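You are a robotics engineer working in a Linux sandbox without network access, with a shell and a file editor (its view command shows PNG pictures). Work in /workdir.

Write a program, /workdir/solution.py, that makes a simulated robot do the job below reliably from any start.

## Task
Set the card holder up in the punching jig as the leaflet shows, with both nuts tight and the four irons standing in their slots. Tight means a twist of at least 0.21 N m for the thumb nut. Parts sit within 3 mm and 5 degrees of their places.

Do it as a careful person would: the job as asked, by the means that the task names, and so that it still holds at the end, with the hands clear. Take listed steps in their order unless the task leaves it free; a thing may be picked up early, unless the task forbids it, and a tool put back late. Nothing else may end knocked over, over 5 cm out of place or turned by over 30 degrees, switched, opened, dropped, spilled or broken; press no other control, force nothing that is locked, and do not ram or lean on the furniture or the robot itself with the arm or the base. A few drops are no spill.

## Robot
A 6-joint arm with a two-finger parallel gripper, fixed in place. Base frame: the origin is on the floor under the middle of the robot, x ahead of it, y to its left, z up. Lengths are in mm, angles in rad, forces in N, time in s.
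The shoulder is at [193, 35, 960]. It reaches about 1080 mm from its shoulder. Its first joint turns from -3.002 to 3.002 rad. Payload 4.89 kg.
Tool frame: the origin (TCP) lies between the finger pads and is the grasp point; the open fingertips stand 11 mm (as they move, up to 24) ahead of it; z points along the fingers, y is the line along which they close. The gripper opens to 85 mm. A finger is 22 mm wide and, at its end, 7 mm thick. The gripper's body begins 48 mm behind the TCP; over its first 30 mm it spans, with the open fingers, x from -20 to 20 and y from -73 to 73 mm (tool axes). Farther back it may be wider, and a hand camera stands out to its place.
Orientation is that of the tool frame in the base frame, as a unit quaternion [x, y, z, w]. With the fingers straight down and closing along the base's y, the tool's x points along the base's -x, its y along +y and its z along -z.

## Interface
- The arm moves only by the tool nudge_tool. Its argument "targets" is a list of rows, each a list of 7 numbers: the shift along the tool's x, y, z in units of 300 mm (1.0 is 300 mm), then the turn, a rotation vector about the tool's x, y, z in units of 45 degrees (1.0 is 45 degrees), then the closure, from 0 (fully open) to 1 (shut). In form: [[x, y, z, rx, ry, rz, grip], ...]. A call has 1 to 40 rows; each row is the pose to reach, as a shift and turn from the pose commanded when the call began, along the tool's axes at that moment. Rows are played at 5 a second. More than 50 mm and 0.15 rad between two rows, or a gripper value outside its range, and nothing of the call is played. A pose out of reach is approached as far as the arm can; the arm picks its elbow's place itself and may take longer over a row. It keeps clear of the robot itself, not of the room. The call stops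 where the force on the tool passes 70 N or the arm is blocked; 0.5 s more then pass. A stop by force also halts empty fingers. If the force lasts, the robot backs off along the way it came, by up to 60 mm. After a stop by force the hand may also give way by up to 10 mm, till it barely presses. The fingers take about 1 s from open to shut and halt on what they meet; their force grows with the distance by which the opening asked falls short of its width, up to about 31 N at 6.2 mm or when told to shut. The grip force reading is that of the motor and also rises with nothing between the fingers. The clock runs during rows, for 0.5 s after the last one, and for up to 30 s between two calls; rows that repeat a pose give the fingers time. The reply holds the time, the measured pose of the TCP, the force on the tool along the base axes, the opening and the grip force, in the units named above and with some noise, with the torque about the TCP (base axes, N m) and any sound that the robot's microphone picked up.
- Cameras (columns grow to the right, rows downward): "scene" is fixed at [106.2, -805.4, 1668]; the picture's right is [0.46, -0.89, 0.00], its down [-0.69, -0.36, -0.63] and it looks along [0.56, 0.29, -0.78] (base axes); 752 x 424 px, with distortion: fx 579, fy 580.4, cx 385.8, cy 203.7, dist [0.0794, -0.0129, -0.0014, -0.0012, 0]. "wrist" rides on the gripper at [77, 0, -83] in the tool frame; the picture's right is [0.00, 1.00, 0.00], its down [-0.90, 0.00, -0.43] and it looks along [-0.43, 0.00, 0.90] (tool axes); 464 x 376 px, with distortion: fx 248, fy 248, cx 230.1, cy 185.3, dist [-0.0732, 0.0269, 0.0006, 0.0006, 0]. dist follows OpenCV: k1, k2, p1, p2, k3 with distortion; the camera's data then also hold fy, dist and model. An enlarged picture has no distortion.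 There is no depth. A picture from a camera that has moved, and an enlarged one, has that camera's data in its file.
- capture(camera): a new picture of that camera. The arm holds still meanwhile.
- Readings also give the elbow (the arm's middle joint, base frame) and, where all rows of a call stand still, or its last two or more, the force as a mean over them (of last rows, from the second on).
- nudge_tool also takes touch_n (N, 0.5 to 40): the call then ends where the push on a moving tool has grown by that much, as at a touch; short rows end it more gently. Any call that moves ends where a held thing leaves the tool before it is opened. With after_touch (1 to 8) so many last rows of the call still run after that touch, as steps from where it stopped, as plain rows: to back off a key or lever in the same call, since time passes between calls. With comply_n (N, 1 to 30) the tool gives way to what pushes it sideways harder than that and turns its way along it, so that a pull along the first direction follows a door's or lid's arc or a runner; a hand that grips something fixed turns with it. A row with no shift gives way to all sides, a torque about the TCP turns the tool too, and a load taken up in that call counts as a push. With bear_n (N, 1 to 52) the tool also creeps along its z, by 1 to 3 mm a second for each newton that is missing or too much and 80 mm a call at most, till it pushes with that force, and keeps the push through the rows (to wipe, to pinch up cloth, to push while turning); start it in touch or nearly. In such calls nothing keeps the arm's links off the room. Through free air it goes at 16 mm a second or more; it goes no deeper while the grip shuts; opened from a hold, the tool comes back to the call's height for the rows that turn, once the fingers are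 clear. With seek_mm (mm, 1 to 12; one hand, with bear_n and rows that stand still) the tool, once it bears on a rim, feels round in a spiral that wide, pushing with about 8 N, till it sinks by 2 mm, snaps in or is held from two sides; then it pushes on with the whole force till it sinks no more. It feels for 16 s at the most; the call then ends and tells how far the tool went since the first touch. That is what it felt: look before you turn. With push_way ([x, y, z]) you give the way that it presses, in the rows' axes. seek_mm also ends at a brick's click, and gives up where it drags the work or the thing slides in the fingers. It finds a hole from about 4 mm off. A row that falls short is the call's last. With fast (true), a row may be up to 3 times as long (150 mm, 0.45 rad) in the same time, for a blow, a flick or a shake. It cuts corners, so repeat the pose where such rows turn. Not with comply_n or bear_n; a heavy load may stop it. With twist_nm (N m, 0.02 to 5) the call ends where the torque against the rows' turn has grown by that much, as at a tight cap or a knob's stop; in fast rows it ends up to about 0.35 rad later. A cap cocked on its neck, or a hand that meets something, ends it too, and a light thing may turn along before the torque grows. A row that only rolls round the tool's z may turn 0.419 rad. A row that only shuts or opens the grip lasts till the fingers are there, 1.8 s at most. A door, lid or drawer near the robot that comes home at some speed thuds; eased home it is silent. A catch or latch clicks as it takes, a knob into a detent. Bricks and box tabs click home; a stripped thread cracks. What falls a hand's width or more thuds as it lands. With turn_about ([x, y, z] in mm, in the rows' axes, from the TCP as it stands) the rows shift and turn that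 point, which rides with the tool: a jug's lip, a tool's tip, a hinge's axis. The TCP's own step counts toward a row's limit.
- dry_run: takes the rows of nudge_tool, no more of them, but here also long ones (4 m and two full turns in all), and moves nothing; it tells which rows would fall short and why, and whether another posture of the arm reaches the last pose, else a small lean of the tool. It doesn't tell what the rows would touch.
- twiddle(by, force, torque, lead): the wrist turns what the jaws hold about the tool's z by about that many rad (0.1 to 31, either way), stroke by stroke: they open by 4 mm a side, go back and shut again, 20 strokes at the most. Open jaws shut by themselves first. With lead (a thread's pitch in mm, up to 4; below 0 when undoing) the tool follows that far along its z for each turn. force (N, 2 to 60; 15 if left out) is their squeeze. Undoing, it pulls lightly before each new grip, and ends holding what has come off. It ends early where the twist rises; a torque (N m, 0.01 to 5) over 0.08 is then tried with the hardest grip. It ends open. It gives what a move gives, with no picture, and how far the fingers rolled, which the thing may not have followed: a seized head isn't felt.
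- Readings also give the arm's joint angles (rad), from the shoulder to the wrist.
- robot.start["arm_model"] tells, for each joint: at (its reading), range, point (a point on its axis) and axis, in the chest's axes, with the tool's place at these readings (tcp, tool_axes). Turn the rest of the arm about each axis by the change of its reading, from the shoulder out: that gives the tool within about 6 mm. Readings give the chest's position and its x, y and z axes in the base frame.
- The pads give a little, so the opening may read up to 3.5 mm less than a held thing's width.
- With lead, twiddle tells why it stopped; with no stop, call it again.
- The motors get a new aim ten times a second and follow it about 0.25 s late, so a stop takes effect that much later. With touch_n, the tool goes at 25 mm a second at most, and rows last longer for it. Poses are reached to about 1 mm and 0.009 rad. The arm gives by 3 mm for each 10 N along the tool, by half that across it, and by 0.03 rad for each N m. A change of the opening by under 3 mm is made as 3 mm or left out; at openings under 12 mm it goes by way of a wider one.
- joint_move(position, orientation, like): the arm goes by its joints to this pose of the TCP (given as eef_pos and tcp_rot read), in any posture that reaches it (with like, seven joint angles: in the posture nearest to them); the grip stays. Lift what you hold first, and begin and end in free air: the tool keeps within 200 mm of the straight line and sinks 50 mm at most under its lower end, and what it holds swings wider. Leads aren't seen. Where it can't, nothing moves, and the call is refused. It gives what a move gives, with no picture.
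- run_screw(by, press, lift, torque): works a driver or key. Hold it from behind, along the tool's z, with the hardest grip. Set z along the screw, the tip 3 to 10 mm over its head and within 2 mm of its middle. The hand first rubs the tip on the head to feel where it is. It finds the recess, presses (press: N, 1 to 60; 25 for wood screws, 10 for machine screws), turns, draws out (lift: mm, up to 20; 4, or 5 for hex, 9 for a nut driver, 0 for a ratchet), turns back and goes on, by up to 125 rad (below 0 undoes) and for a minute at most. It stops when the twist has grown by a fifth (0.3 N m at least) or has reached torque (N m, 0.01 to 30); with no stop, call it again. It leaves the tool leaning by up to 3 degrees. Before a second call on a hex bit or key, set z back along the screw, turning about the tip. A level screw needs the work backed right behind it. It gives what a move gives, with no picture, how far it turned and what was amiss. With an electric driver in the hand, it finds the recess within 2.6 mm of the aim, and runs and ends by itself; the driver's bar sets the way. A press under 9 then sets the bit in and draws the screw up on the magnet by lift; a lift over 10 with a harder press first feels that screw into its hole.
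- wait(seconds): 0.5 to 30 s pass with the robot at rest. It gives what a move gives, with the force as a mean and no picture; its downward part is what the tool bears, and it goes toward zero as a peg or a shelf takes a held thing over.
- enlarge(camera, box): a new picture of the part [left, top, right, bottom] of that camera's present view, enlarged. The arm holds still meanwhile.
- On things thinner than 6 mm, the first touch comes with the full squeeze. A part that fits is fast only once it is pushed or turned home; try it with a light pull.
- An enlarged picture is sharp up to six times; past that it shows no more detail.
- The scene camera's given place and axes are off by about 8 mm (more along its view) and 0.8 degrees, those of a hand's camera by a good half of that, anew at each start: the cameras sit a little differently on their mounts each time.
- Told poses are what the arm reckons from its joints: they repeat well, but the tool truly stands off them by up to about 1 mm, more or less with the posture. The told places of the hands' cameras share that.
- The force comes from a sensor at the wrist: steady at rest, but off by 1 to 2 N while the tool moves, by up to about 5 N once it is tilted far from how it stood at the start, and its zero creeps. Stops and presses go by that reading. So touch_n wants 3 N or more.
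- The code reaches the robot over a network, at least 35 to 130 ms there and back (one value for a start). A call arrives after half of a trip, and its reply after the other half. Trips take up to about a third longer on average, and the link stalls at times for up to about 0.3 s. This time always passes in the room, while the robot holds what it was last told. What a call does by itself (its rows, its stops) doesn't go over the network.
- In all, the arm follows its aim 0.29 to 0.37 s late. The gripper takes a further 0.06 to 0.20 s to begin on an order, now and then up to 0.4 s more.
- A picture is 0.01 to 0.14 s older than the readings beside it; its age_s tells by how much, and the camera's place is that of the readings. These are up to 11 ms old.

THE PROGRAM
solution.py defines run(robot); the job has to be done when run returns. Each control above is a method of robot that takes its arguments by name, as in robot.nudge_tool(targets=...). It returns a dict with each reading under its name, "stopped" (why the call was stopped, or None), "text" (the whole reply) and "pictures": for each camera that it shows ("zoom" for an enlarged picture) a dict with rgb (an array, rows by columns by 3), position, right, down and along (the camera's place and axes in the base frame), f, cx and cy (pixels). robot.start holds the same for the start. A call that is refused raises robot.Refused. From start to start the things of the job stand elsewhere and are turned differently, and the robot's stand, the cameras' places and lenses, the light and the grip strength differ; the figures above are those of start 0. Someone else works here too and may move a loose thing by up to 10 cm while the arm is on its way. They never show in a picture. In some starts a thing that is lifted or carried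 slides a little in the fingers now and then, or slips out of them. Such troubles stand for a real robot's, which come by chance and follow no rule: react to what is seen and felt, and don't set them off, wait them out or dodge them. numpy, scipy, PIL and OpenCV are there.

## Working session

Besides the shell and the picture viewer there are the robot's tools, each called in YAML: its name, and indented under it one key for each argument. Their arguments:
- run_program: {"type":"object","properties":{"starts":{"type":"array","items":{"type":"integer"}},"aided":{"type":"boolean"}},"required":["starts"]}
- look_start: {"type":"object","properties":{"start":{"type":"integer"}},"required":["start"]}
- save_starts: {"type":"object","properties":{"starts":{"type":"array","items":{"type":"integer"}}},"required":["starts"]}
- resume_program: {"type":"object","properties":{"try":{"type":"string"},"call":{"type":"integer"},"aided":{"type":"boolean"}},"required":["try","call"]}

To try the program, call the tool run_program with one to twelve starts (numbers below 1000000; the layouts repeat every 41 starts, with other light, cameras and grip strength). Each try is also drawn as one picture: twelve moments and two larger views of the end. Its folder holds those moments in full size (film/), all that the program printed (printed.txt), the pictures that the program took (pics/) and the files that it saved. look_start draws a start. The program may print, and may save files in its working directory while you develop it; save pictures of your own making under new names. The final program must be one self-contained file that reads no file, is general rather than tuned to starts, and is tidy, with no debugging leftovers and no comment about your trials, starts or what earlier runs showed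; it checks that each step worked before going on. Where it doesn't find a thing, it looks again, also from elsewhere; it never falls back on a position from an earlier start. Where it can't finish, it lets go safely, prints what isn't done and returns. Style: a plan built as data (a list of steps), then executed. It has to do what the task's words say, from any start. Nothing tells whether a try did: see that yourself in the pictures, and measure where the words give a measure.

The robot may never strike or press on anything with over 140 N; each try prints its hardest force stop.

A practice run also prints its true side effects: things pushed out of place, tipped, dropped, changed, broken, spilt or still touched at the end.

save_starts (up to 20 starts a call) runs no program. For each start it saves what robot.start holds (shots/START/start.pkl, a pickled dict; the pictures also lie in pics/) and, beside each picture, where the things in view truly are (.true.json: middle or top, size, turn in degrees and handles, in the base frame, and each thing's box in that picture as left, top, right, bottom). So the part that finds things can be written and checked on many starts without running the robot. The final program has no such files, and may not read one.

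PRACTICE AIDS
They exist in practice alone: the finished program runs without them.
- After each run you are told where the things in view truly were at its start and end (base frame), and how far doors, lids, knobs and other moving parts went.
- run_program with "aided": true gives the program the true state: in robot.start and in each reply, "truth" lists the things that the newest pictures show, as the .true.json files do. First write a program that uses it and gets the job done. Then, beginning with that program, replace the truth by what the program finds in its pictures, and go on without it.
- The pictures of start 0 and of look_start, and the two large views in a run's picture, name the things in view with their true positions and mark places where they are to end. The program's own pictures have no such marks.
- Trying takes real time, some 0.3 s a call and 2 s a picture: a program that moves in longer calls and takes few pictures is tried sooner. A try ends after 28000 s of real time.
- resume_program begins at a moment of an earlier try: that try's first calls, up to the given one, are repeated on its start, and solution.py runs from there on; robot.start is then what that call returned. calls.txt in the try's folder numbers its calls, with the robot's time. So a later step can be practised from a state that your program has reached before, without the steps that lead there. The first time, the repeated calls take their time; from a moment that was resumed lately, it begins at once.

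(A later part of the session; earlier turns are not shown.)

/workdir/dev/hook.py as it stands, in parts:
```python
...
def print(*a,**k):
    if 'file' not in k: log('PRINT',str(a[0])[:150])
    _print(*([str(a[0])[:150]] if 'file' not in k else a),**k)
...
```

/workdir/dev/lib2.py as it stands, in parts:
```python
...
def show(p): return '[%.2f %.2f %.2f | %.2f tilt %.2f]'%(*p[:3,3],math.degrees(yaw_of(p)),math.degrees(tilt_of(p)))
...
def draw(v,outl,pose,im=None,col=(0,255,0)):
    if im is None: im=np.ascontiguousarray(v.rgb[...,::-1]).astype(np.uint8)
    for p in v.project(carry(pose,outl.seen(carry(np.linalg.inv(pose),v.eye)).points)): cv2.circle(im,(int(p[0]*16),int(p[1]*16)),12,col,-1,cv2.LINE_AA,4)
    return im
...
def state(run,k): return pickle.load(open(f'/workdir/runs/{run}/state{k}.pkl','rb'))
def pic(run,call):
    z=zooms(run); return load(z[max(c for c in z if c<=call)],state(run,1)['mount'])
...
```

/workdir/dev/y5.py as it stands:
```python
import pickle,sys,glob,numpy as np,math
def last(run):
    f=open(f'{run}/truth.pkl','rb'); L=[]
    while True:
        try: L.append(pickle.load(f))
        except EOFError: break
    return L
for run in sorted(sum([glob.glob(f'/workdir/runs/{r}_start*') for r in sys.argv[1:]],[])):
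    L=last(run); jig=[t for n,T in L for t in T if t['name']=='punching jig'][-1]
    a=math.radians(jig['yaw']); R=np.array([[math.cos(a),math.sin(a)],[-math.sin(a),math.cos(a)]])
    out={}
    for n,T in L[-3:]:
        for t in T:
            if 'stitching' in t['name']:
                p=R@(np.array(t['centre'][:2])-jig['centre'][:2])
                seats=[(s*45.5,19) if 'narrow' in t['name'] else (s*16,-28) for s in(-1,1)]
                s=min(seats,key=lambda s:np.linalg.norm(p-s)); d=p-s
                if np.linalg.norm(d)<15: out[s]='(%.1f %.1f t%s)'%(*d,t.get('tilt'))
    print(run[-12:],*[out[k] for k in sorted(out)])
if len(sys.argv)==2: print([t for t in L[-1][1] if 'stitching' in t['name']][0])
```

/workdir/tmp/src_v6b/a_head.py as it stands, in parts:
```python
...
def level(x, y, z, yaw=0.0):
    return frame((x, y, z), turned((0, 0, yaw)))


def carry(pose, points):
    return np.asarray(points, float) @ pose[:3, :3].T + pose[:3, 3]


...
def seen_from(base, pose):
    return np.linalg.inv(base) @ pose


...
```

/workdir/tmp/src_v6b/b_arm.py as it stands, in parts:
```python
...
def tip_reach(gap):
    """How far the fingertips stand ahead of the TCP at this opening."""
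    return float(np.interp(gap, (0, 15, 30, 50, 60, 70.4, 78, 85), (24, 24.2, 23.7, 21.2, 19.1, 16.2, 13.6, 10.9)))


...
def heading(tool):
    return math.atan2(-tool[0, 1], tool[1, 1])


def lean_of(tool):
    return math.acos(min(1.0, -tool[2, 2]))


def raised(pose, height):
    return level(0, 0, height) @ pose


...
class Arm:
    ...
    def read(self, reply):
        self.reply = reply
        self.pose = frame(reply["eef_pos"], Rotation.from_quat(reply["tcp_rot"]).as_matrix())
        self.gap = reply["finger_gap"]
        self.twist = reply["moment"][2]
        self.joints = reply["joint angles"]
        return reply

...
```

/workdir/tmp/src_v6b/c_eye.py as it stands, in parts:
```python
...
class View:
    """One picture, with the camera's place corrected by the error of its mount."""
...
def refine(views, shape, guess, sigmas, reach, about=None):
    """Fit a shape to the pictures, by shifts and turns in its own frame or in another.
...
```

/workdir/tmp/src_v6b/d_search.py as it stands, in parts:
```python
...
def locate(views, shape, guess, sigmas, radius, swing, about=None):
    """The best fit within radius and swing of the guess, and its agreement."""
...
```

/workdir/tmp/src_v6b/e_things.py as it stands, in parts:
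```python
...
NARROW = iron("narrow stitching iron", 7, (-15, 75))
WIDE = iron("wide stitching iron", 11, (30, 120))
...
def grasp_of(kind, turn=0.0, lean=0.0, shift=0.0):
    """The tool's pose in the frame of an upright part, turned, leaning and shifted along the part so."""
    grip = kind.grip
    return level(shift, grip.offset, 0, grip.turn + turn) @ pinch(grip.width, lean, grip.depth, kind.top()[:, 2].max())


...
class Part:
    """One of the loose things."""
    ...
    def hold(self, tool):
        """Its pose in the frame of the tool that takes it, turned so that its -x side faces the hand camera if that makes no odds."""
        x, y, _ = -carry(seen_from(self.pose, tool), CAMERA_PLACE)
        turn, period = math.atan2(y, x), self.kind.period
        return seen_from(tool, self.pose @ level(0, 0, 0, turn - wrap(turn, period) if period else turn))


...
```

run_program:
  starts: [166,170,175,179,183,186,190,192]
  aided: true

```text
start 166: the program ran to its end; ended at 1303 s after 677 calls; force stops 0; side effects: none; picture: runs/051_start166/film.png
truly, at the start (base frame, mm): punching jig middle [630.0, -244.0, 775.0], turned -172.0 degrees; punching pad middle [606.0, 163.0, 760.0], turned -96.0 degrees; tan back panel middle [589.0, 39.0, 764.0], turned -100.0 degrees; brown pocket panel middle [572.0, -85.0, 764.0], turned -95.0 degrees; clear guide plate middle [610.0, -473.0, 779.0], turned -91.0 degrees; fibre washer middle [536.0, -426.0, 765.0], turned -91.0 degrees; fibre washer middle [535.0, -476.0, 765.0], turned -91.0 degrees; narrow stitching iron middle [529.0, -616.0, 807.0], turned -91.0 degrees; narrow stitching iron middle [530.0, -526.0, 807.0], turned -91.0 degrees; wide stitching iron middle [528.0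, -661.0, 807.0], turned -91.0 degrees; wide stitching iron middle [529.0, -571.0, 807.0], turned -91.0 degrees; thumb nut middle [613.0, -593.0, 770.0], turned -91.0 degrees; thumb nut middle [612.0, -653.0, 770.0], turned -91.0 degrees; iron tray middle [579.0, -542.0, 765.0], turned -91.0 degrees
truly, at the end (base frame, mm): punching jig middle [630.0, -244.0, 775.0], turned -173.0 degrees; punching pad middle [630.0, -245.0, 769.0], turned -172.0 degrees; tan back panel middle [631.0, -244.0, 775.0], turned 7.0 degrees; brown pocket panel middle [629.0, -230.0, 777.0], turned -173.0 degrees; clear guide plate middle [630.0, -244.0, 798.0], turned -173.0 degrees; fibre washer middle [682.0, -223.0, 785.0], turned -136.0 degrees; narrow stitching iron middle [587.0, -268.0, 828.0], turned -83.0 degrees; narrow stitching iron middle [677.0, -257.0, 828.0], turned -83.0 degrees; wide stitching iron middle [612.0, -219.0, 830.0], turned 7.0 degrees; wide stitching iron middle [643.0, -215.0, 830.0], turned 7.0 degrees; thumb nut middle [683.0, -223.0, 803.0], turned -107.0 degrees; thumb nut middle [574.0, -237.0, 803.0], turned -37.0 degrees; leather tray middle [589.0, 39.0, 756.0], turned -98.0 degrees; iron tray middle [579.0, -542.0, 765.0], turned -91.0 degrees; tape backing scrap middle [938.0, -351.0, 750.0], its own corners [[922.0, -349.0, 750.0], [923.0, -358.0, 750.0], [952.0, -353.0, 750.0], [950.0, -346.0, 750.0]], 100% lying open; leather card holder middle [956.0, -132.0, 751.0], turned -69.0 degrees
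lay the brown pocket panel: the arm stopped: stopped in row 7: the held thing left the tool; the commanded pose is now the measured one
lay the brown pocket panel: the arm stopped: stopped in row 3: the held thing left the tool; the commanded pose is now the measured one
lay the brown pocket panel: the fingers missed the brown pocket panel
lay the brown pocket panel: the fingers missed the brown pocket panel
lay the brown pocket panel: the fingers missed the brown pocket panel
start the right thumb nut: the arm stopped: stopped in row 5: the held thing left the tool; the commanded pose is now the measured one

start 170: the program ran to its end; ended at 1093 s after 558 calls; force stops 0; side effects: none; picture: runs/051_start170/film.png
truly, at the start (base frame, mm): punching jig middle [676.0, -224.0, 775.0], turned -99.0 degrees; punching pad middle [518.0, 205.0, 760.0], turned -87.0 degrees; tan back panel middle [520.0, 80.0, 764.0], turned -91.0 degrees; brown pocket panel middle [523.0, -45.0, 764.0], turned -86.0 degrees; clear guide plate middle [552.0, -411.0, 779.0], turned -89.0 degrees; fibre washer middle [476.0, -368.0, 765.0], turned -89.0 degrees; fibre washer middle [477.0, -418.0, 765.0], turned -89.0 degrees; narrow stitching iron middle [477.0, -558.0, 807.0], turned -89.0 degrees; narrow stitching iron middle [474.0, -468.0, 807.0], turned -89.0 degrees; wide stitching iron middle [478.0, -603.0, 807.0], turned -89.0 degrees; wide stitching iron middle [475.0, -513.0, 807.0], turned -89.0 degrees; thumb nut middle [560.0, -531.0, 770.0], turned -89.0 degrees; thumb nut middle [562.0, -591.0, 770.0], turned -89.0 degrees
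truly, at the end (base frame, mm): punching jig middle [676.0, -224.0, 775.0], turned -99.0 degrees; punching pad middle [676.0, -224.0, 769.0], turned 81.0 degrees; tan back panel middle [677.0, -224.0, 775.0], turned -99.0 degrees; brown pocket panel middle [662.0, -222.0, 777.0], turned -99.0 degrees; clear guide plate middle [676.0, -224.0, 798.0], turned -99.0 degrees; fibre washer middle [653.0, -276.0, 785.0], turned -39.0 degrees; narrow stitching iron middle [687.0, -273.0, 828.0], turned -9.0 degrees; narrow stitching iron middle [702.0, -184.0, 828.0], turned -9.0 degrees; wide stitching iron middle [647.0, -235.0, 830.0], turned -99.0 degrees; wide stitching iron middle [652.0, -204.0, 830.0], turned -99.0 degrees; thumb nut middle [671.0, -168.0, 803.0], turned -33.0 degrees; thumb nut middle [654.0, -276.0, 803.0], turned -33.0 degrees; tape backing scrap middle [888.0, -301.0, 750.0], its own corners [[872.0, -299.0, 750.0], [873.0, -308.0, 750.0], [902.0, -303.0, 750.0], [900.0, -296.0, 750.0]], 100% lying open; pencil middle [924.0, -288.0, 754.0], turned -176.0 degrees; iron tray middle [523.0, -482.0, 765.0], turned -89.0 degrees; mallet middle [881.0, -396.0, 757.0], turned -177.0 degrees

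start 175: the program ran to its end; ended at 1189 s after 571 calls; force stops 0; side effects: none; picture: runs/051_start175/film.png
truly, at the start (base frame, mm): punching jig middle [705.0, -237.0, 775.0], turned 16.0 degrees; punching pad middle [598.0, 209.0, 760.0], turned -95.0 degrees; tan back panel middle [583.0, 85.0, 764.0], turned -99.0 degrees; brown pocket panel middle [567.0, -39.0, 764.0], turned -94.0 degrees; clear guide plate middle [620.0, -420.0, 779.0], turned -92.0 degrees; fibre washer middle [546.0, -373.0, 765.0], turned -92.0 degrees; fibre washer middle [545.0, -423.0, 765.0], turned -92.0 degrees; narrow stitching iron middle [537.0, -563.0, 807.0], turned -92.0 degrees; narrow stitching iron middle [539.0, -473.0, 807.0], turned -92.0 degrees; wide stitching iron middle [535.0, -608.0, 807.0], turned -92.0 degrees; wide stitching iron middle [538.0, -518.0, 807.0], turned -92.0 degrees; thumb nut middle [621.0, -540.0, 770.0], turned -92.0 degrees; thumb nut middle [620.0, -600.0, 770.0], turned -92.0 degrees; leather tray middle [583.0, 85.0, 756.0], turned -97.0 degrees
truly, at the end (base frame, mm): punching jig middle [705.0, -237.0, 775.0], turned 16.0 degrees; punching pad middle [705.0, -238.0, 769.0], turned -164.0 degrees; tan back panel middle [705.0, -238.0, 775.0], turned 16.0 degrees; brown pocket panel middle [709.0, -251.0, 777.0], turned 16.0 degrees; clear guide plate middle [706.0, -237.0, 798.0], turned 16.0 degrees; fibre washer middle [656.0, -266.0, 785.0], turned -104.0 degrees; fibre washer middle [761.0, -235.0, 785.0], turned -103.0 degrees; narrow stitching iron middle [743.0, -207.0, 828.0], turned -74.0 degrees; narrow stitching iron middle [655.0, -232.0, 828.0], turned -74.0 degrees; wide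 stitching iron middle [728.0, -259.0, 830.0], turned 16.0 degrees; wide stitching iron middle [697.0, -268.0, 830.0], turned 16.0 degrees; thumb nut middle [656.0, -266.0, 803.0], turned -97.0 degrees; thumb nut middle [761.0, -236.0, 803.0], turned -98.0 degrees; tape backing scrap middle [938.0, -301.0, 750.0], its own corners [[921.0, -300.0, 750.0], [923.0, -308.0, 750.0], [952.0, -303.0, 750.0], [950.0, -296.0, 750.0]], 100% lying open; pencil middle [974.0, -288.0, 754.0], turned -176.0 degrees; mallet middle [931.0, -396.0, 757.0], turned -177.0 degrees
smooth the brown pocket panel: the brown pocket panel does not lie flat

start 179: the program ran to its end; ended at 1242 s after 645 calls; force stops 0; side effects: none; picture: runs/051_start179/film.png
truly, at the start (base frame, mm): punching jig middle [670.0, -260.0, 775.0], turned -90.0 degrees; punching pad middle [596.0, 164.0, 760.0], turned -92.0 degrees; tan back panel middle [588.0, 39.0, 764.0], turned -96.0 degrees; brown pocket panel middle [580.0, -86.0, 764.0], turned -91.0 degrees; clear guide plate middle [605.0, -453.0, 779.0], turned -88.0 degrees; fibre washer middle [528.0, -411.0, 765.0], turned -88.0 degrees; fibre washer middle [530.0, -461.0, 765.0], turned -88.0 degrees; narrow stitching iron middle [532.0, -601.0, 807.0], turned -88.0 degrees; narrow stitching iron middle [528.0, -511.0, 807.0], turned -88.0 degrees; wide stitching iron middle [534.0, -646.0, 807.0], turned -88.0 degrees; wide stitching iron middle [530.0, -556.0, 807.0], turned -88.0 degrees; thumb nut middle [615.0, -573.0, 770.0], turned -88.0 degrees; thumb nut middle [618.0, -633.0, 770.0], turned -88.0 degrees; leather tray middle [588.0, 39.0, 756.0], turned -94.0 degrees
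truly, at the end (base frame, mm): punching jig middle [670.0, -260.0, 775.0], turned -90.0 degrees; punching pad middle [670.0, -259.0, 769.0], turned 90.0 degrees; tan back panel middle [670.0, -260.0, 775.0], turned -90.0 degrees; brown pocket panel middle [656.0, -260.0, 777.0], turned -90.0 degrees; clear guide plate middle [670.0, -259.0, 798.0], turned -90.0 degrees; fibre washer middle [655.0, -314.0, 785.0], turned -30.0 degrees; narrow stitching iron middle [689.0, -306.0, 828.0], turned 0.0 degrees; narrow stitching iron middle [689.0, -216.0, 828.0], turned 0.0 degrees; wide stitching iron middle [643.0, -275.0, 830.0], turned -90.0 degrees; wide stitching iron middle [643.0, -244.0, 830.0], turned -90.0 degrees; thumb nut middle [656.0, -205.0, 803.0], turned -24.0 degrees; thumb nut middle [656.0, -314.0, 803.0], turned 7.0 degrees; iron tray middle [577.0, -525.0, 765.0], turned -88.0 degrees; tape backing scrap middle [938.0, -351.0, 750.0], its own corners [[921.0, -350.0, 750.0], [923.0, -358.0, 750.0], [952.0, -353.0, 750.0], [950.0, -346.0, 750.0]], 100% lying open; leather tray middle [588.0, 39.0, 756.0], turned -94.0 degrees; pencil middle [974.0, -338.0, 754.0], turned -176.0 degrees

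start 183: the program ran to its end; ended at 1225 s after 619 calls; force stops 0; side effects: none; picture: runs/051_start183/film.png
truly, at the start (base frame, mm): punching jig middle [216.0, 714.0, 775.0], turned -110.0 degrees; punching pad middle [-219.0, 573.0, 760.0], turned 17.0 degrees; tan back panel middle [-98.0, 605.0, 764.0], turned 13.0 degrees; brown pocket panel middle [23.0, 637.0, 764.0], turned 18.0 degrees; clear guide plate middle [403.0, 628.0, 779.0], turned -2.0 degrees; fibre washer middle [355.0, 555.0, 765.0], turned -2.0 degrees; fibre washer middle [405.0, 553.0, 765.0], turned -2.0 degrees; narrow stitching iron middle [545.0, 543.0, 807.0], turned -2.0 degrees; narrow stitching iron middle [455.0, 547.0, 807.0], turned -2.0 degrees; wide stitching iron middle [590.0, 541.0, 807.0], turned -2.0 degrees; wide stitching iron middle [500.0, 545.0, 807.0], turned -2.0 degrees; thumb nut middle [523.0, 628.0, 770.0], turned -2.0 degrees; thumb nut middle [583.0, 626.0, 770.0], turned -2.0 degrees; leather tray middle [-98.0, 605.0, 756.0], turned 15.0 degrees
truly, at the end (base frame, mm): punching jig middle [216.0, 714.0, 775.0], turned -110.0 degrees; punching pad middle [217.0, 714.0, 769.0], turned 71.0 degrees; tan back panel middle [216.0, 714.0, 775.0], turned 70.0 degrees; brown pocket panel middle [202.0, 719.0, 777.0], turned -109.0 degrees; clear guide plate middle [216.0, 714.0, 798.0], turned -109.0 degrees; fibre washer middle [221.0, 770.0, 785.0], turned -49.0 degrees; narrow stitching iron middle [219.0, 664.0, 828.0], turned -19.0 degrees; narrow stitching iron middle [249.0, 750.0, 828.0], turned -19.0 degrees; wide stitching iron middle [185.0, 708.0, 830.0], turned 71.0 degrees; wide stitching iron middle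 [196.0, 738.0, 830.0], turned 71.0 degrees; thumb nut middle [221.0, 770.0, 803.0], turned -43.0 degrees; thumb nut middle [185.0, 667.0, 803.0], turned -42.0 degrees; tape backing scrap middle [301.0, 938.0, 750.0], its own corners [[299.0, 922.0, 750.0], [308.0, 923.0, 750.0], [303.0, 952.0, 750.0], [296.0, 950.0, 750.0]], 100% lying open; leather card holder middle [82.0, 956.0, 751.0], turned 21.0 degrees; pencil middle [288.0, 974.0, 754.0], turned -86.0 degrees; leather tray middle [-98.0, 605.0, 756.0], turned 15.0 degrees
stand the right wide stitching iron: the arm stopped: stopped in row 5: the held thing left the tool; the commanded pose is now the measured one

start 186: the program ran to its end; ended at 1255 s after 590 calls; force stops 0; side effects: none; picture: runs/051_start186/film.png
truly, at the start (base frame, mm): punching jig middle [676.0, -141.0, 775.0], turned -99.0 degrees; punching pad middle [591.0, 304.0, 760.0], turned -99.0 degrees; tan back panel middle [567.0, 182.0, 764.0], turned -103.0 degrees; brown pocket panel middle [543.0, 59.0, 764.0], turned -98.0 degrees; clear guide plate middle [568.0, -379.0, 779.0], turned -95.0 degrees; fibre washer middle [497.0, -327.0, 765.0], turned -95.0 degrees; fibre washer middle [493.0, -377.0, 765.0], turned -95.0 degrees; narrow stitching iron middle [476.0, -516.0, 807.0], turned -95.0 degrees; narrow stitching iron middle [484.0, -426.0, 807.0], turned -95.0 degrees; wide stitching iron middle [471.0, -561.0, 807.0], turned -95.0 degrees; wide stitching iron middle [480.0, -471.0, 807.0], turned -95.0 degrees; thumb nut middle [562.0, -499.0, 770.0], turned -95.0 degrees; thumb nut middle [556.0, -558.0, 770.0], turned -95.0 degrees
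truly, at the end (base frame, mm): punching jig middle [677.0, -141.0, 775.0], turned -99.0 degrees; punching pad middle [677.0, -141.0, 769.0], turned 81.0 degrees; tan back panel middle [677.0, -141.0, 775.0], turned 81.0 degrees; brown pocket panel middle [663.0, -139.0, 777.0], turned -99.0 degrees; clear guide plate middle [677.0, -142.0, 798.0], turned -99.0 degrees; fibre washer middle [654.0, -193.0, 785.0], turned -37.0 degrees; narrow stitching iron middle [689.0, -189.0, 828.0], turned -9.0 degrees; narrow stitching iron middle [703.0, -98.0, 828.0], turned -9.0 degrees; wide stitching iron middle [645.0, -153.0, 830.0], turned -99.0 degrees; wide stitching iron middle [652.0, -122.0, 830.0], turned -99.0 degrees; thumb nut middle [671.0, -85.0, 803.0], turned -36.0 degrees; thumb nut middle [655.0, -193.0, 803.0], turned -34.0 degrees; tape backing scrap middle [888.0, -251.0, 750.0], its own corners [[871.0, -250.0, 750.0], [873.0, -258.0, 750.0], [902.0, -253.0, 750.0], [900.0, -246.0, 750.0]], 100% lying open; pencil middle [924.0, -238.0, 754.0], turned -176.0 degrees; leather card holder middle [906.0, -33.0, 751.0], turned -69.0 degrees; iron tray middle [531.0, -446.0, 765.0], turned -95.0 degrees

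start 190: the program ran to its end; ended at 1216 s after 608 calls; force stops 0; side effects: none; picture: runs/051_start190/film.png
truly, at the start (base frame, mm): punching jig middle [632.0, 281.0, 775.0], turned 54.0 degrees; punching pad middle [250.0, 622.0, 760.0], turned -34.0 degrees; tan back panel middle [351.0, 548.0, 764.0], turned -38.0 degrees; brown pocket panel middle [452.0, 475.0, 764.0], turned -33.0 degrees; clear guide plate middle [721.0, 136.0, 779.0], turned -46.0 degrees; fibre washer middle [636.0, 117.0, 765.0], turned -46.0 degrees; fibre washer middle [670.0, 80.0, 765.0], turned -46.0 degrees; narrow stitching iron middle [764.0, -24.0, 807.0], turned -46.0 degrees; narrow stitching iron middle [702.0, 42.0, 807.0], turned -46.0 degrees; wide stitching iron middle [795.0, -56.0, 807.0], turned -46.0 degrees; wide stitching iron middle [733.0, 9.0, 807.0], turned -46.0 degrees; thumb nut middle [807.0, 53.0, 770.0], turned -46.0 degrees; thumb nut middle [849.0, 9.0, 770.0], turned -46.0 degrees; leather tray middle [351.0, 548.0, 756.0], turned -36.0 degrees; double-sided tape roll middle [449.0, 811.0, 758.0], turned -45.0 degrees; lining cloth middle [572.0, 775.0, 756.0], its own corners [[328.0, 789.0, 750.0], [418.0, 658.0, 750.0], [750.0, 696.0, 751.0], [674.0, 907.0, 756.0]], 100% lying open
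truly, at the end (base frame, mm): punching jig middle [632.0, 282.0, 775.0], turned 53.0 degrees; punching pad middle [632.0, 281.0, 769.0], turned -127.0 degrees; tan back panel middle [632.0, 282.0, 775.0], turned 54.0 degrees; brown pocket panel middle [644.0, 273.0, 777.0], turned 54.0 degrees; clear guide plate middle [632.0, 282.0, 798.0], turned 53.0 degrees; fibre washer middle [611.0, 230.0, 785.0], turned -67.0 degrees; fibre washer middle [676.0, 318.0, 785.0], turned -65.0 degrees; narrow stitching iron middle [643.0, 329.0, 828.0], turned -37.0 degrees; narrow stitching iron middle [589.0, 256.0, 828.0], turned -37.0 degrees; wide stitching iron middle [665.0, 278.0, 830.0], turned 53.0 degrees; wide stitching iron middle [646.0, 252.0, 830.0], turned 53.0 degrees; thumb nut middle [611.0, 229.0, 803.0], turned -61.0 degrees; thumb nut middle [676.0, 317.0, 803.0], turned -60.0 degrees; iron tray middle [746.0, 64.0, 765.0], turned -46.0 degrees; tape backing scrap middle [876.0, 450.0, 750.0], its own corners [[863.0, 440.0, 750.0], [870.0, 435.0, 750.0], [887.0, 459.0, 750.0], [881.0, 462.0, 750.0]], 100% lying open; punching leaflet middle [977.0, 119.0, 883.0], turned -57.0 degrees
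lay the brown pocket panel: the arm stopped: stopped in row 5: the held thing left the tool; the commanded pose is now the measured one
start the right thumb nut: the arm stopped: stopped in row 5: the held thing left the tool; the commanded pose is now the measured one

start 192: the program ran to its end; ended at 1126 s after 571 calls; force stops 0; side effects: none; picture: runs/051_start192/film.png
truly, at the start (base frame, mm): punching jig middle [661.0, -328.0, 775.0], turned -11.0 degrees; punching pad middle [703.0, 151.0, 760.0], turned -101.0 degrees; tan back panel middle [674.0, 29.0, 764.0], turned -105.0 degrees; brown pocket panel middle [646.0, -93.0, 764.0], turned -100.0 degrees; clear guide plate middle [651.0, -497.0, 779.0], turned -89.0 degrees; fibre washer middle [576.0, -453.0, 765.0], turned -89.0 degrees; fibre washer middle [576.0, -503.0, 765.0], turned -89.0 degrees; narrow stitching iron middle [574.0, -643.0, 807.0], turned -89.0 degrees; narrow stitching iron middle [573.0, -553.0, 807.0], turned -89.0 degrees; wide stitching iron middle [574.0, -688.0, 807.0], turned -89.0 degrees; wide stitching iron middle [573.0, -598.0, 807.0], turned -89.0 degrees; thumb nut middle [657.0, -617.0, 770.0], turned -89.0 degrees; thumb nut middle [658.0, -677.0, 770.0], turned -89.0 degrees; leather tray middle [674.0, 29.0, 756.0], turned -103.0 degrees
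truly, at the end (base frame, mm): punching jig middle [661.0, -328.0, 775.0], turned -11.0 degrees; punching pad middle [661.0, -328.0, 769.0], turned 170.0 degrees; tan back panel middle [662.0, -328.0, 775.0], turned -10.0 degrees; brown pocket panel middle [658.0, -343.0, 777.0], turned -10.0 degrees; clear guide plate middle [661.0, -329.0, 798.0], turned -11.0 degrees; fibre washer middle [605.0, -331.0, 785.0], turned -131.0 degrees; fibre washer middle [713.0, -352.0, 785.0], turned -99.0 degrees; narrow stitching iron middle [708.0, -319.0, 828.0], turned -101.0 degrees; narrow stitching iron middle [619.0, -301.0, 828.0], turned -101.0 degrees; wide stitching iron middle [672.0, -361.0, 830.0], turned -11.0 degrees; wide stitching iron middle [640.0, -352.0, 830.0], turned -11.0 degrees; thumb nut middle [605.0, -332.0, 803.0], turned -125.0 degrees; thumb nut middle [712.0, -352.0, 803.0], turned -124.0 degrees; iron tray middle [622.0, -567.0, 765.0], turned -89.0 degrees; tape backing scrap middle [988.0, -401.0, 750.0], its own corners [[972.0, -399.0, 750.0], [973.0, -408.0, 750.0], [1002.0, -403.0, 750.0], [1000.0, -396.0, 750.0]], 100% lying open; punching leaflet middle [825.0, -707.0, 883.0], turned -102.0 degrees
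smooth the brown pocket panel: the brown pocket panel does not lie flat
```

```bash
cd /workdir; python3 dev/y5.py 051; for d in runs/051_*; do echo "== $d"; awk '/SLIDE inj/{s=$NF; n=0} / held /{ if(s!=""){print "inj",s,$0; s=""} } /insert short/{n++; if($5>3.5) print}' $d/log.txt | cut -c1-150; done
```

```text
051_start166 (0.4 -0.4 t1) (-0.4 0.8 t1) (-1.2 1.0 t1) (0.1 -0.4 t1)
051_start170 (1.9 0.4 t3) (0.0 1.2 t1) (-0.6 1.1 t1) (1.2 -0.5 t1)
051_start175 (-1.2 -0.4 t3) (-0.2 0.4 t1) (0.0 0.5 t2) (-0.7 -0.6 t1)
051_start179 (1.5 0.0 t3) (0.0 1.0 t1) (-1.0 1.0 t1) (0.5 -0.0 t2)
051_start183 (0.4 -0.3 t2) (0.3 1.0 t2) (0.2 0.9 t1) (0.5 0.9 t2)
051_start186 (-1.0 -0.0 t2) (1.1 0.3 t1) (0.9 -1.7 t2) (0.0 0.4 t1)
051_start190 (-1.1 -0.3 t2) (0.5 -1.2 t1) (0.7 -0.8 t1) (-1.3 0.5 t1)
051_start192 (-0.9 -0.5 t2) (-0.0 0.4 t2) (1.1 -2.3 t2) (-1.1 -1.2 t1)
{'name': 'narrow stitching iron', 'centre': [708.0, -319.0, 828.0], 'size': [14.0, 8.0, 105.0], 'yaw': -101.0, 'tilt': 1, 'foot_top_z': [776.0, 881.0]}
== runs/051_start166
inj 0.3  48   77s  held  steady 0.75 drop -0.0 ahead -1.1 best 0.75 gap 64.0 T[-1.5  0.1 -0.3] y-0 t0
inj 5.2 250  385s  held SLID steady 0.38 drop 5.1 ahead 0.2 best 0.96 gap 19.5 T[-0.8  2.  -2.2] y0 t0
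inj 2.4 327  502s  held SLID steady 0.46 drop 2.1 ahead 0.1 best 0.69 gap 26.8 T[-0.6  1.6 -0.2] y-14 t0
inj 19.1 578 1141s  held SLID steady 0.71 drop 20.1 ahead 0.0 best 0.98 gap 8.0 T[-0.9  1.3  0. ] y-0 t0
inj 5.7 607 1188s  held SLID steady 0.76 drop 4.6 ahead 0.1 best 1.00 gap 8.0 T[-0.6  0.6 -1.6] y-0 t0
inj 8.6 631 1226s  held SLID steady 0.67 drop 8.5 ahead 0.0 best 0.92 gap 8.0 T[-0.8  1.1 -0.2] y0 t0
inj 8.1 664 1280s  held SLID steady 0.70 drop 8.2 ahead 0.0 best 0.87 gap 8.0 T[-1.5  0.3 -0.4] y-0 t0
== runs/051_start170
inj 1.0  51   81s  held  steady 0.85 drop 0.7 ahead -0.5 best 0.85 gap 64.1 T[ 0.6 -0.  -0.3] y-0 t0
inj 4.4 157  247s  held SLID steady 0.39 drop 4.4 ahead -0.4 best 0.80 gap 19.7 T[ 0.1  0.6 -2.7] y0 t0
inj 7.9 234  360s  held SLID steady 0.47 drop 8.3 ahead 0.0 best 0.69 gap 26.9 T[0.3 1.  0.3] y-15 t0
inj 3.4 279  530s  held SLID steady 0.45 drop 3.6 ahead 0.2 best 0.67 gap 26.9 T[0.2 1.1 0.5] y-15 t1
inj 16.1 466  946s  held SLID steady 0.72 drop 16.5 ahead -0.0 best 1.00 gap 7.9 T[ 0.9  0.6 -0. ] y1 t1
inj 12.2 491  985s  held SLID steady 0.76 drop 11.5 ahead -0.0 best 1.00 gap 7.9 T[ 0.4  1.1 -0.7] y1 t1
inj 3.9 516 1024s  held SLID steady 0.96 drop 4.6 ahead 0.0 best 0.93 gap 7.9 T[0.2 0.9 1.1] y0 t0
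inj 4.7 540 1063s  held SLID steady 0.76 drop 6.3 ahead 0.1 best 1.00 gap 7.9 T[-0.1  0.9  0.9] y0 t0
== runs/051_start175
inj 3.6  49   81s  held SLID steady 0.49 drop 3.4 ahead -0.1 best 0.77 gap 64.1 T[ 0.6 -0.4 -0.3] y1 t0
112  194s  insert short 6.9 [-0.   0.2] [0.1, -0.2, -0.3]
inj 9.0 160  272s  held SLID steady 0.18 drop 9.5 ahead 0.4 best 0.82 gap 19.1 T[ 1.3  0.4 -2.6] y1 t0
inj 1.2 242  403s  held  steady 0.55 drop 0.2 ahead 0.8 best 0.55 gap 26.6 T[-0.8 -0.3 -1.6] y-14 t0
inj 4.7 284  588s  held SLID steady 0.41 drop 5.2 ahead -0.0 best 0.62 gap 26.6 T[-0.7  1.2 -0.1] y-15 t1
inj 19.5 463 1010s  held SLID steady 0.67 drop 19.1 ahead -0.1 best 0.97 gap 7.9 T[-0.6  0.2 -1. ] y0 t1
inj 9.5 499 1068s  held SLID steady 0.76 drop 9.2 ahead 0.0 best 0.98 gap 7.9 T[-0.3  0.5 -0.5] y0 t0
inj 6.8 530 1119s  held  steady 0.75 drop 0.0 ahead 0.1 best 0.75 gap 7.9 T[ 2.1  0.4 -6.8] y0 t0
inj 4.3 559 1167s  held SLID steady 0.74 drop 6.1 ahead 0.0 best 0.93 gap 7.9 T[-1.  -0.4  1.9] y0 t0
== runs/051_start179
inj 3.0  46   74s  held SLID steady 0.55 drop 1.7 ahead -0.2 best 0.57 gap 64.0 T[-0.2 -0.5 -2.5] y1 t0
 57   95s  insert short 4.1 [ 0.3 -0.5] [0.7, -0.4, 1.0]
inj 6.6 142  228s  held SLID steady 0.40 drop 6.4 ahead -0.0 best 0.90 gap 19.5 T[ 0.   0.2 -2.6] y-0 t0
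inj 3.5 220  348s  held SLID steady 0.38 drop 3.5 ahead -0.2 best 0.68 gap 26.8 T[ 0.3 -0.6 -0.3] y-15 t0
inj 0.5 267  520s  held  steady 0.69 drop 0.2 ahead 0.0 best 0.69 gap 26.8 T[ 0.2 -1.  -0.7] y14 t0
inj 16.8 475  976s  held SLID steady 0.76 drop 18.4 ahead -0.1 best 0.96 gap 8.0 T[ 0.1 -0.5  0.5] y0 t1
inj 10.7 500 1016s  held  steady 0.76 drop 0.0 ahead 1.3 best 0.76 gap 8.0 T[  4.9  -0.1 -10.7] y0 t1
511 1034s  insert short 3.9 [-0.1 -0.3] [-0.3, -0.6, 0.7]
524 1053s  insert short 3.9 [-0.1 -0.4] [-0.8, -0.9, 0.3]
542 1080s  insert short 5.1 [-0.6  0.1] [-0.9, -0.7, -0.6]
554 1097s  insert short 4.0 [ 0.2 -0.2] [-0.4, -0.2, 0.6]
576 1130s  insert short 3.7 [ 0.  -0.5] [-0.6, -1.0, 0.3]
inj 4.7 605 1174s  held SLID steady 0.76 drop 5.9 ahead 0.1 best 0.92 gap 8.0 T[ 0.1 -1.1  0.9] y0 t0
inj 8.8 632 1218s  held SLID steady 0.75 drop 10.2 ahead -0.0 best 0.97 gap 8.0 T[-0.4 -0.4  1.4] y0 t0
== runs/051_start183
inj 3.8  49   80s  held SLID steady 0.54 drop 3.3 ahead 0.1 best 0.85 gap 64.0 T[0.1 0.5 0.4] y-0 t0
inj 6.7 134  224s  held SLID steady 0.40 drop 7.0 ahead 0.8 best 0.93 gap 19.5 T[-0.1 -0.1 -1.5] y-0 t0
inj 6.8 199  325s  held SLID steady 0.43 drop 8.3 ahead 0.1 best 0.76 gap 26.8 T[-0.9 -0.2  2.8] y-16 t0
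inj 3.2 241  506s  held SLID steady 0.51 drop 3.9 ahead -0.1 best 0.62 gap 26.8 T[-0.8 -0.4  1.1] y-14 t0
inj 13.4 504 1035s  held SLID steady 0.72 drop 15.3 ahead -0.1 best 1.00 gap 8.0 T[ 0.7 -0.3  0.8] y-0 t0
inj 3.8 535 1086s  held  steady 0.95 drop 0.0 ahead 1.1 best 0.95 gap 8.0 T[ 2.2 -0.6 -2.8] y0 t0
inj 18.0 561 1128s  held SLID steady 0.76 drop 18.3 ahead -0.1 best 0.98 gap 8.0 T[-0.2  0.1  0.7] y0 t1
== runs/051_start186
inj 3.2  50   84s  held SLID steady 0.50 drop 2.9 ahead 0.2 best 0.85 gap 64.0 T[-0.5  0.5 -0.3] y-1 t0
inj 8.8 148  256s  held SLID steady 0.31 drop 9.0 ahead -0.1 best 0.93 gap 19.2 T[-0.4  0.7 -2.2] y-0 t0
inj 3.7 214  366s  held SLID steady 0.45 drop 7.0 ahead 0.1 best 0.61 gap 26.8 T[-0.8  1.  -1.5] y-14 t0
inj 5.4 255  532s  held SLID steady 0.42 drop 5.4 ahead -0.1 best 0.65 gap 26.8 T[-0.8  1.1 -0.6] y-15 t0
inj 20.0 491 1083s  held SLID steady 0.76 drop 20.1 ahead -0.1 best 1.00 gap 7.9 T[-0.9  0.7 -0.8] y-0 t0
inj 18.4 515 1124s  held SLID steady 0.76 drop 17.3 ahead 0.1 best 1.00 gap 7.9 T[ 0.3  0.7 -1.3] y-0 t0
inj 5.2 543 1172s  held SLID steady 0.88 drop 6.3 ahead -0.0 best 0.87 gap 7.9 T[-0.6  0.7  1.9] y-0 t0
inj 16.7 572 1222s  held SLID steady 0.79 drop 17.9 ahead 0.0 best 0.95 gap 7.9 T[-0.8  0.9  0.6] y-0 t0
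== runs/051_start190
inj 3.8  49   82s  held SLID steady 0.61 drop 3.9 ahead 0.1 best 0.51 gap 63.9 T[-0.5 -1.2 -0. ] y-0 t0
inj 9.3 172  280s  held SLID steady 0.31 drop 6.9 ahead 0.5 best 0.61 gap 19.2 T[-0.8  1.2 -4.3] y0 t0
178  289s  insert short 25.5 [-0. -0.] [0.3, 0.0, -1.0]
inj 3.5 261  416s  held SLID steady 0.38 drop 3.3 ahead 0.1 best 0.65 gap 26.7 T[ 0.6 -0.2 -0.5] y-15 t1
inj 3.8 513 1058s  held SLID steady 0.97 drop 4.0 ahead 0.1 best 0.94 gap 8.1 T[ 0.9 -0.6 -0.6] y0 t0
inj 3.6 542 1107s  held SLID steady 0.92 drop 3.5 ahead 0.1 best 0.96 gap 8.1 T[ 0.9 -0.3 -0.3] y0 t0
inj 7.4 569 1151s  held SLID steady 0.76 drop 8.0 ahead -0.0 best 0.94 gap 8.1 T[ 0.7 -0.5  0.2] y-0 t0
inj 19.9 596 1195s  held SLID steady 0.66 drop 20.3 ahead -0.1 best 0.96 gap 8.1 T[ 1.1 -0.1 -1.6] y-0 t0
== runs/051_start192
inj 0.2  48   80s  held  steady 0.76 drop -0.1 ahead -1.0 best 0.76 gap 63.9 T[-2.4 -0.1 -0.8] y0 t0
116  192s  insert short 6.6 [-0.  0.] [0.0, 0.6, -0.3]
inj 6.1 162  262s  held SLID steady 0.22 drop 6.7 ahead 0.4 best 0.85 gap 19.7 T[-1.7 -0.9 -1.9] y-0 t0
inj 7.6 237  375s  held SLID steady 0.43 drop 9.1 ahead -0.1 best 0.64 gap 26.9 T[-1.4  1.3  0.4] y-15 t0
inj 6.1 291  570s  held SLID steady 0.33 drop 6.6 ahead 0.1 best 0.59 gap 26.9 T[-1.3  1.4  0.2] y-15 t1
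inj 17.6 466  966s  held SLID steady 0.67 drop 17.4 ahead 0.0 best 1.00 gap 8.2 T[-1.4  0.4  0.1] y-1 t1
inj 14.0 494 1010s  held SLID steady 0.74 drop 14.1 ahead -0.1 best 1.00 gap 8.2 T[-0.8  0.8 -0.5] y1 t0
inj 8.5 519 1048s  held  steady 0.71 drop -0.1 ahead 0.9 best 0.71 gap 8.2 T[ 0.7 -0.2 -9. ] y-0 t0
inj 8.1 550 1092s  held SLID steady 0.68 drop 8.3 ahead 0.1 best 0.90 gap 8.2 T[-2.3  0.3 -0.8] y0 t0
```

```bash
cd /workdir; sed -n '/STEP 4 /,/STEP 6 /p' runs/051_start166/log.txt | cut -c1-200;  sed -n '/STEP 4 /,/STEP 6 /p' runs/051_start175/log.txt | cut -c1-200; sed -n '/STEP 4 /,/STEP 6 /p' runs/051_start192/log.txt | cut -c1-200
```

```text
 91  150s STEP 4 lay the brown pocket panel (real 138s)
 94  155s  found [572.4 -85.0 764.5 y-95.0 t0.0] 1.00 T[-0.4  0.   0.5] y0 t0
100  165s    STOP nudge_tool stopped in row 7: the held thing left the tool; the commanded pose is  [604.2, -155.8, 832.0]
100  165s PRINT lay the brown pocket panel: the arm stopped: stopped in row 7: the held thing left the tool; the commanded pose is now the measured one
108  175s  study [572.4 -85.0 764.5 y-95.0 t0.0] -> no [573.3 -100.7 780.1 y-97.1 t5.4] 0.14 T[ 19.7 -30.3 -18.1] y-33 t0
114  182s  study [628.8 -230.4 777.9 y-172.7 t0.0] -> no [626.4 -222.0 786.5 y-173.0 t7.3] 0.28 T[-33.3  90.9 -24.5] y43 t0
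120  185s  leads 596,-131,t0 598,-131,t0 606,-112,t0 608,-110,t0
126  192s  study [595.8 -130.8 759.9 y-130.6 t0.0] -> OK [593.5 -130.7 763.6 y-130.0 t7.9] 0.66 T[-0.6 -0.2 -1.6] y0 t0
126  192s  grasp unease 11.8 lean 0.49 wrist -1.5
129  197s  NOT FOUND [593.5 -130.7 763.6 y-130.0 t7.9] 0.27 T[-0.6 -0.2 -1.6] y0 t0
135  206s  study [593.5 -130.7 763.6 y-130.0 t7.9] -> OK [593.9 -131.0 762.7 y-130.4 t6.5] 0.64 T[-0.9  0.1 -0.7] y0 t0
135  206s  grasp unease 10.5 lean 0.46 wrist -1.5
138  211s  found [593.4 -131.2 762.5 y-130.6 t6.5] 0.38 T[-0.5  0.2 -0.5] y1 t0
143  220s    STOP nudge_tool stopped in row 3: the held thing left the tool; the commanded pose is  [597.4, -117.0, 799.8]
143  220s PRINT lay the brown pocket panel: the arm stopped: stopped in row 3: the held thing left the tool; the commanded pose is now the measured one
151  231s  study [593.4 -131.2 762.5 y-130.6 t6.5] -> OK [596.4 -134.5 763.8 y-131.9 t8.7] 0.60 T[ 0.5 -0.4 -1.8] y-0 t0
151  231s  grasp unease 13.2 lean 0.47 wrist -1.5
154  236s  found [595.9 -135.0 763.1 y-132.5 t8.7] 0.38 T[ 1.   0.1 -1.2] y1 t0
158  244s PRINT lay the brown pocket panel: the fingers missed the brown pocket panel
166  255s  study [595.9 -135.0 763.1 y-132.5 t8.7] -> OK [598.9 -136.9 763.1 y-132.2 t10.1] 0.64 T[-0.1 -0.  -1.1] y0 t0
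166  255s  grasp unease 15.6 lean 0.49 wrist -1.5
169  260s  found [598.3 -137.4 762.3 y-132.6 t10.1] 0.32 T[ 0.6  0.5 -0.4] y1 t0
173  268s PRINT lay the brown pocket panel: the fingers missed the brown pocket panel
181  279s  study [598.3 -137.4 762.3 y-132.6 t10.1] -> OK [600.5 -137.6 763.6 y-132.9 t8.2] 0.60 T[-0.6 -0.3 -1.6] y-0 t0
181  279s  grasp unease 11.5 lean 0.46 wrist -1.5
184  284s  found [600.0 -138.5 763.3 y-132.9 t8.2] 0.31 T[-0.1  0.6 -1.3] y-0 t0
188  292s PRINT lay the brown pocket panel: the fingers missed the brown pocket panel
202  310s  study [602.5 -139.2 763.1 y-134.0 t9.3] -> OK [603.4 -139.7 762.1 y-133.9 t0.7] 0.86 T[-1.4  0.8 -0.1] y-0 t0
202  310s  study [600.0 -138.5 763.3 y-132.9 t8.2] -> OK [603.4 -139.7 762.1 y-133.9 t0.7] 0.86 T[-1.4  0.8 -0.1] y-0 t0
202  310s  grasp unease 22.1 lean 0.45 wrist -1.1
205  314s  found [603.4 -139.3 762.0 y-133.9 t0.7] 1.00 T[-1.4  0.3 -0. ] y-0 t0
215  328s  held  steady 0.93 drop 0.2 ahead 0.5 best 0.93 gap 31.2 T[-0.6  0.1  0.4] y1 t0
221  340s  insert short 2.1 [ 0.5 -0.3] [0.4, 0.3, 1.1]
224  343s  placed [-1.3 0.7 -0.1 y-0.1 t0.0] 0.78 T[0.1 0.4 0.1] y-0 t0
224  343s STEP 5 smooth the brown pocket panel (real 310s)
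231  356s  feel -1.2
236  366s  feel -0.8
236  366s STEP 6 lay the clear guide plate (real 328s)
 91  157s STEP 4 lay the brown pocket panel (real 147s)
 94  163s  found [567.3 -40.6 764.3 y-94.4 t0.0] 0.94 T[-0.3  1.6  0.7] y0 t0
105  180s  held  steady 0.77 drop 0.1 ahead -0.0 best 0.77 gap 31.3 T[-0.4 -0.3  0.9] y1 t0
112  194s  insert short 6.9 [-0.   0.2] [0.1, -0.2, -0.3]
117  198s  held  steady 0.79 drop -0.3 ahead -0.1 best 0.79 gap 31.3 T[-1.   0.3  0.3] y0 t0
124  212s  insert short 2.9 [ 0.2 -0.1] [-0.3, -0.8, 0.2]
127  216s  placed [-0.2 -0.0 -0.7 y0.6 t0.0] 0.53 T[-0.6  0.6 -0.1] y0 t5
127  216s STEP 5 smooth the brown pocket panel (real 224s)
134  228s  feel 6.3
134  228s PRINT smooth the brown pocket panel: the brown pocket panel does not lie flat
141  242s  feel -0.6
146  252s  feel -0.7
146  252s STEP 6 lay the clear guide plate (real 254s)
 89  150s STEP 4 lay the brown pocket panel (real 140s)
 92  155s  found [646.8 -93.2 764.3 y-100.0 t0.0] 0.98 T[-0.8  0.2  0.7] y-0 t0
102  169s  held  steady 0.74 drop -0.1 ahead -1.1 best 0.74 gap 31.3 T[-3.   0.6  0.7] y0 t1
115  188s   settle 11 [ 0.44 -0.04]
116  192s  insert short 6.6 [-0.  0.] [0.0, 0.6, -0.3]
122  198s  held  steady 0.75 drop -0.2 ahead -0.2 best 0.75 gap 31.3 T[-3.1  0.3 -1.5] y1 t2
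125  205s  insert short 2.9 [-0.3 -0.6] [-0.3, 0.5, 1.5]
128  208s  placed [0.3 -1.1 -0.9 y0.9 t0.0] 0.63 T[-3.2 -0.4  0. ] y1 t5
128  208s STEP 5 smooth the brown pocket panel (real 219s)
135  220s  feel 6.4
135  220s PRINT smooth the brown pocket panel: the brown pocket panel does not lie flat
142  232s  feel -0.4
147  242s  feel -0.5
147  242s STEP 6 lay the clear guide plate (real 249s)
```

```bash
cd /workdir; sed -n '/STEP 21 /,/STEP 22 /p' runs/051_start179/log.txt | cut -c1-170; sed -n '/STEP 22 /,/STEP 23 /p' runs/051_start175/log.txt | cut -c1-170;  sed -n '/STEP 22 /,/STEP 23 /p' runs/051_start192/log.txt | cut -c1-170
cat > dev/z10.py <<'E'
exec(open('/workdir/dev/lib2.py').read())
ims=[]
for key in sys.argv[1:]:
    run,n,k=key.split(':'); kind=dict(n=NARROW,w=WIDE)[k]
    st=state(run,1); lens=View({**st['lens'],'rgb':np.zeros((2,2,3))}); CAMT=seen_from(st['lens_tool'],lens.told)
    v=pic(run,int(n)); tool=v.told@np.linalg.inv(CAMT); I=np.eye(4); g=tool@Part(kind,I,I).hold(grasp_of(kind,0))
    about=level(*carry(tool,(0,0,tip_reach(8)-13)),heading(tool)); views=[v]; shape=kind.front
    p,sh=locate(views,shape,g,(2,1,.15,.01,.03,0),10,0,about); print(key,'lean %.2f'%lean_of(tool),'steady',show(seen_from(g,p)),'%.2f'%sh)
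    F=[]
    for d in np.arange(0,26,4):
        q,s=refine(views,shape,raised(g,-d),(.1,1,4,.01,.06,0),4,about); print('  ',d,show(seen_from(g,q)),'%.2f'%s); F.append((s,q))
    ims.append(np.vstack([cv2.resize(draw(v,shape,x),(464,376)) for x in (p,max(F,key=lambda f:f[0])[1])]))
cv2.imwrite('tmp/z1.png',np.hstack(ims))
E
python3 dev/z10.py 051_start175:530:w 051_start179:500:n 051_start192:519:w
```

```text
488  996s STEP 21 stand the right narrow stitching iron (real 1170s)
491 1001s  found [531.3 -599.9 860.4 y-87.9 t0.0] 0.95 T[ 0.7 -1.1 -0.4] y-0 t1
495 1009s SLIDE injected 10.7
500 1016s  held  steady 0.76 drop 0.0 ahead 1.3 best 0.76 gap 8.0 T[  4.9  -0.1 -10.7] y0 t1
504 1020s  held SLID steady 0.71 drop 7.2 ahead 0.8 best 1.00 gap 8.0 T[ 2.1 -0.7 -4.1] y0 t2
511 1034s  insert short 3.9 [-0.1 -0.3] [-0.3, -0.6, 0.7]
516 1040s  held  steady 0.91 drop 0.0 ahead 0.4 best 0.91 gap 8.0 T[ 2.1 -0.2 -4. ] y0 t2
520 1043s  held  steady 0.96 drop 0.0 ahead 0.1 best 0.96 gap 8.0 T[ 2.2 -0.7 -4. ] y0 t2
524 1053s  insert short 3.9 [-0.1 -0.4] [-0.8, -0.9, 0.3]
529 1058s  held  steady 1.00 drop -0.0 ahead -0.3 best 1.00 gap 8.0 T[ 2.2 -0.1 -4.5] y0 t2
533 1062s  held  steady 0.98 drop 0.0 ahead 0.0 best 0.98 gap 8.0 T[ 2.4 -0.2 -3.9] y0 t2
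542 1080s  insert short 5.1 [-0.6  0.1] [-0.9, -0.7, -0.6]
547 1085s  held  steady 1.00 drop -0.0 ahead 0.1 best 1.00 gap 8.0 T[ 2.4 -0.  -3.9] y0 t4
551 1089s  held  steady 1.00 drop 0.0 ahead -0.5 best 1.00 gap 8.0 T[ 2.3 -0.8 -3.8] y0 t2
554 1097s  insert short 4.0 [ 0.2 -0.2] [-0.4, -0.2, 0.6]
559 1102s  held  steady 0.77 drop 0.0 ahead 0.2 best 0.77 gap 8.0 T[ 2.1 -0.6 -4.2] y0 t2
563 1106s  held  steady 0.91 drop 0.0 ahead -0.1 best 0.91 gap 8.0 T[ 2.1 -0.6 -4. ] y0 t2
575 1124s   settle 10 [-0.38  0.16]
576 1130s  insert short 3.7 [ 0.  -0.5] [-0.6, -1.0, 0.3]
581 1135s  held  steady 0.95 drop 0.0 ahead -0.0 best 0.95 gap 8.0 T[ 1.8 -0.8 -4.4] y0 t2
585 1139s  held  steady 0.77 drop 0.0 ahead -0.4 best 0.77 gap 8.0 T[ 2.5  0.2 -3.7] y0 t2
589 1149s  insert short 3.5 [-0.6  0.3] [-0.7, -0.3, 0.3]
590 1151s  lean [-0.8, 2.3, 0.7] [-0.2  0.8  0.1]
593 1154s  placed [-0.7 -2.8 0.3 y0.0 t2.1] 0.74 T[ 0.3 -1.2 -0.1] y0 t2
593 1154s STEP 22 stand the left wide stitching iron (real 1375s)
517 1097s STEP 22 stand the left wide stitching iron (real 1233s)
520 1102s  found [537.7 -518.9 860.3 y-91.9 t0.0] 1.00 T[ 0.3  0.9 -0.3] y-0 t1
524 1110s SLIDE injected 6.8
530 1119s  held  steady 0.75 drop 0.0 ahead 0.1 best 0.75 gap 7.9 T[ 2.1  0.4 -6.8] y0 t0
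534 1123s  held SLID steady 0.73 drop 7.9 ahead 0.4 best 0.88 gap 7.9 T[-0.4  0.4  0.5] y0 t3
542 1139s  insert short -1.5 [ 0.2 -0.2] [-0.3, -0.6, 1.8]
543 1140s  lean [1.4, -3.3, 1.0] [ 0.4 -1.   1. ]
546 1144s  placed [0.4 1.7 0.1 y-0.2 t1.0] 0.85 T[-0.1  1.3 -1.1] y0 t1
546 1144s STEP 23 stand the right wide stitching iron (real 1282s)
505 1027s STEP 22 stand the left wide stitching iron (real 1180s)
508 1031s  found [574.2 -599.0 860.2 y-89.2 t0.0] 1.00 T[-1.2  1.  -0.2] y0 t1
514 1042s SLIDE injected 8.5
519 1048s  held  steady 0.71 drop -0.1 ahead 0.9 best 0.71 gap 8.2 T[ 0.7 -0.2 -9. ] y-0 t0
523 1051s  held SLID steady 0.54 drop 6.8 ahead 0.7 best 0.79 gap 8.2 T[-1.   0.4 -2.3] y-0 t2
530 1064s  insert short 1.6 [0.1 0.3] [0.3, 0.9, 0.6]
531 1066s  lean [-0.3, -2.3, 0.1] [-0.5 -0.6  0.1]
536 1069s  placed [0.1 2.3 0.1 y-0.2 t1.7] 0.77 T[-2.4  0.8 -1. ] y-1 t2
536 1069s STEP 23 stand the right wide stitching iron (real 1224s)
051_start175:530:w lean 0.01 steady [-0.13 0.27 -0.04 | 0.01 tilt 3.05] 0.67
   0 [0.82 0.52 -1.10 | -0.00 tilt 3.55] 0.71
   4 [0.03 0.58 -8.71 | -0.00 tilt 0.38] 0.67
   8 [0.04 0.61 -8.72 | -0.00 tilt 0.41] 0.71
   12 [0.06 0.57 -8.75 | -0.00 tilt 0.37] 0.67
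   16 [0.07 0.60 -8.79 | -0.00 tilt 0.40] 0.67
   20 [0.20 0.64 -11.23 | -0.00 tilt 1.14] 0.59
   24 [-0.34 -0.60 -28.04 | 0.01 tilt 2.57] 0.34
051_start179:500:n lean 0.00 steady [-1.79 -0.25 -0.04 | 0.00 tilt 2.15] 0.76
   0 [0.74 -0.29 -3.09 | 0.01 tilt 3.28] 0.71
   4 [0.50 -0.29 -2.81 | 0.01 tilt 3.17] 0.71
   8 [-0.06 -0.20 -11.13 | -0.00 tilt 0.69] 0.77
   12 [-0.03 -0.20 -11.17 | -0.00 tilt 0.68] 0.77
   16 [-0.00 -0.20 -11.21 | -0.00 tilt 0.67] 0.77
   20 [0.28 0.03 -18.06 | -0.01 tilt 2.61] 0.40
   24 [0.67 0.30 -27.06 | -0.01 tilt 3.71] 0.34
051_start192:519:w lean 0.01 steady [-1.99 0.21 0.09 | 0.01 tilt 1.99] 0.71
   0 [0.77 -0.04 -2.69 | 0.02 tilt 3.37] 0.67
   4 [-0.03 -0.27 -9.61 | -0.00 tilt 0.34] 0.69
   8 [-0.02 -0.27 -9.62 | -0.00 tilt 0.34] 0.69
   12 [-0.02 -0.26 -9.63 | -0.00 tilt 0.34] 0.69
   16 [0.04 -0.20 -13.38 | -0.02 tilt 1.69] 0.62
   20 [0.46 0.04 -22.22 | -0.03 tilt 4.39] 0.40
   24 [0.41 0.82 -24.57 | 0.01 tilt 2.74] 0.22
```

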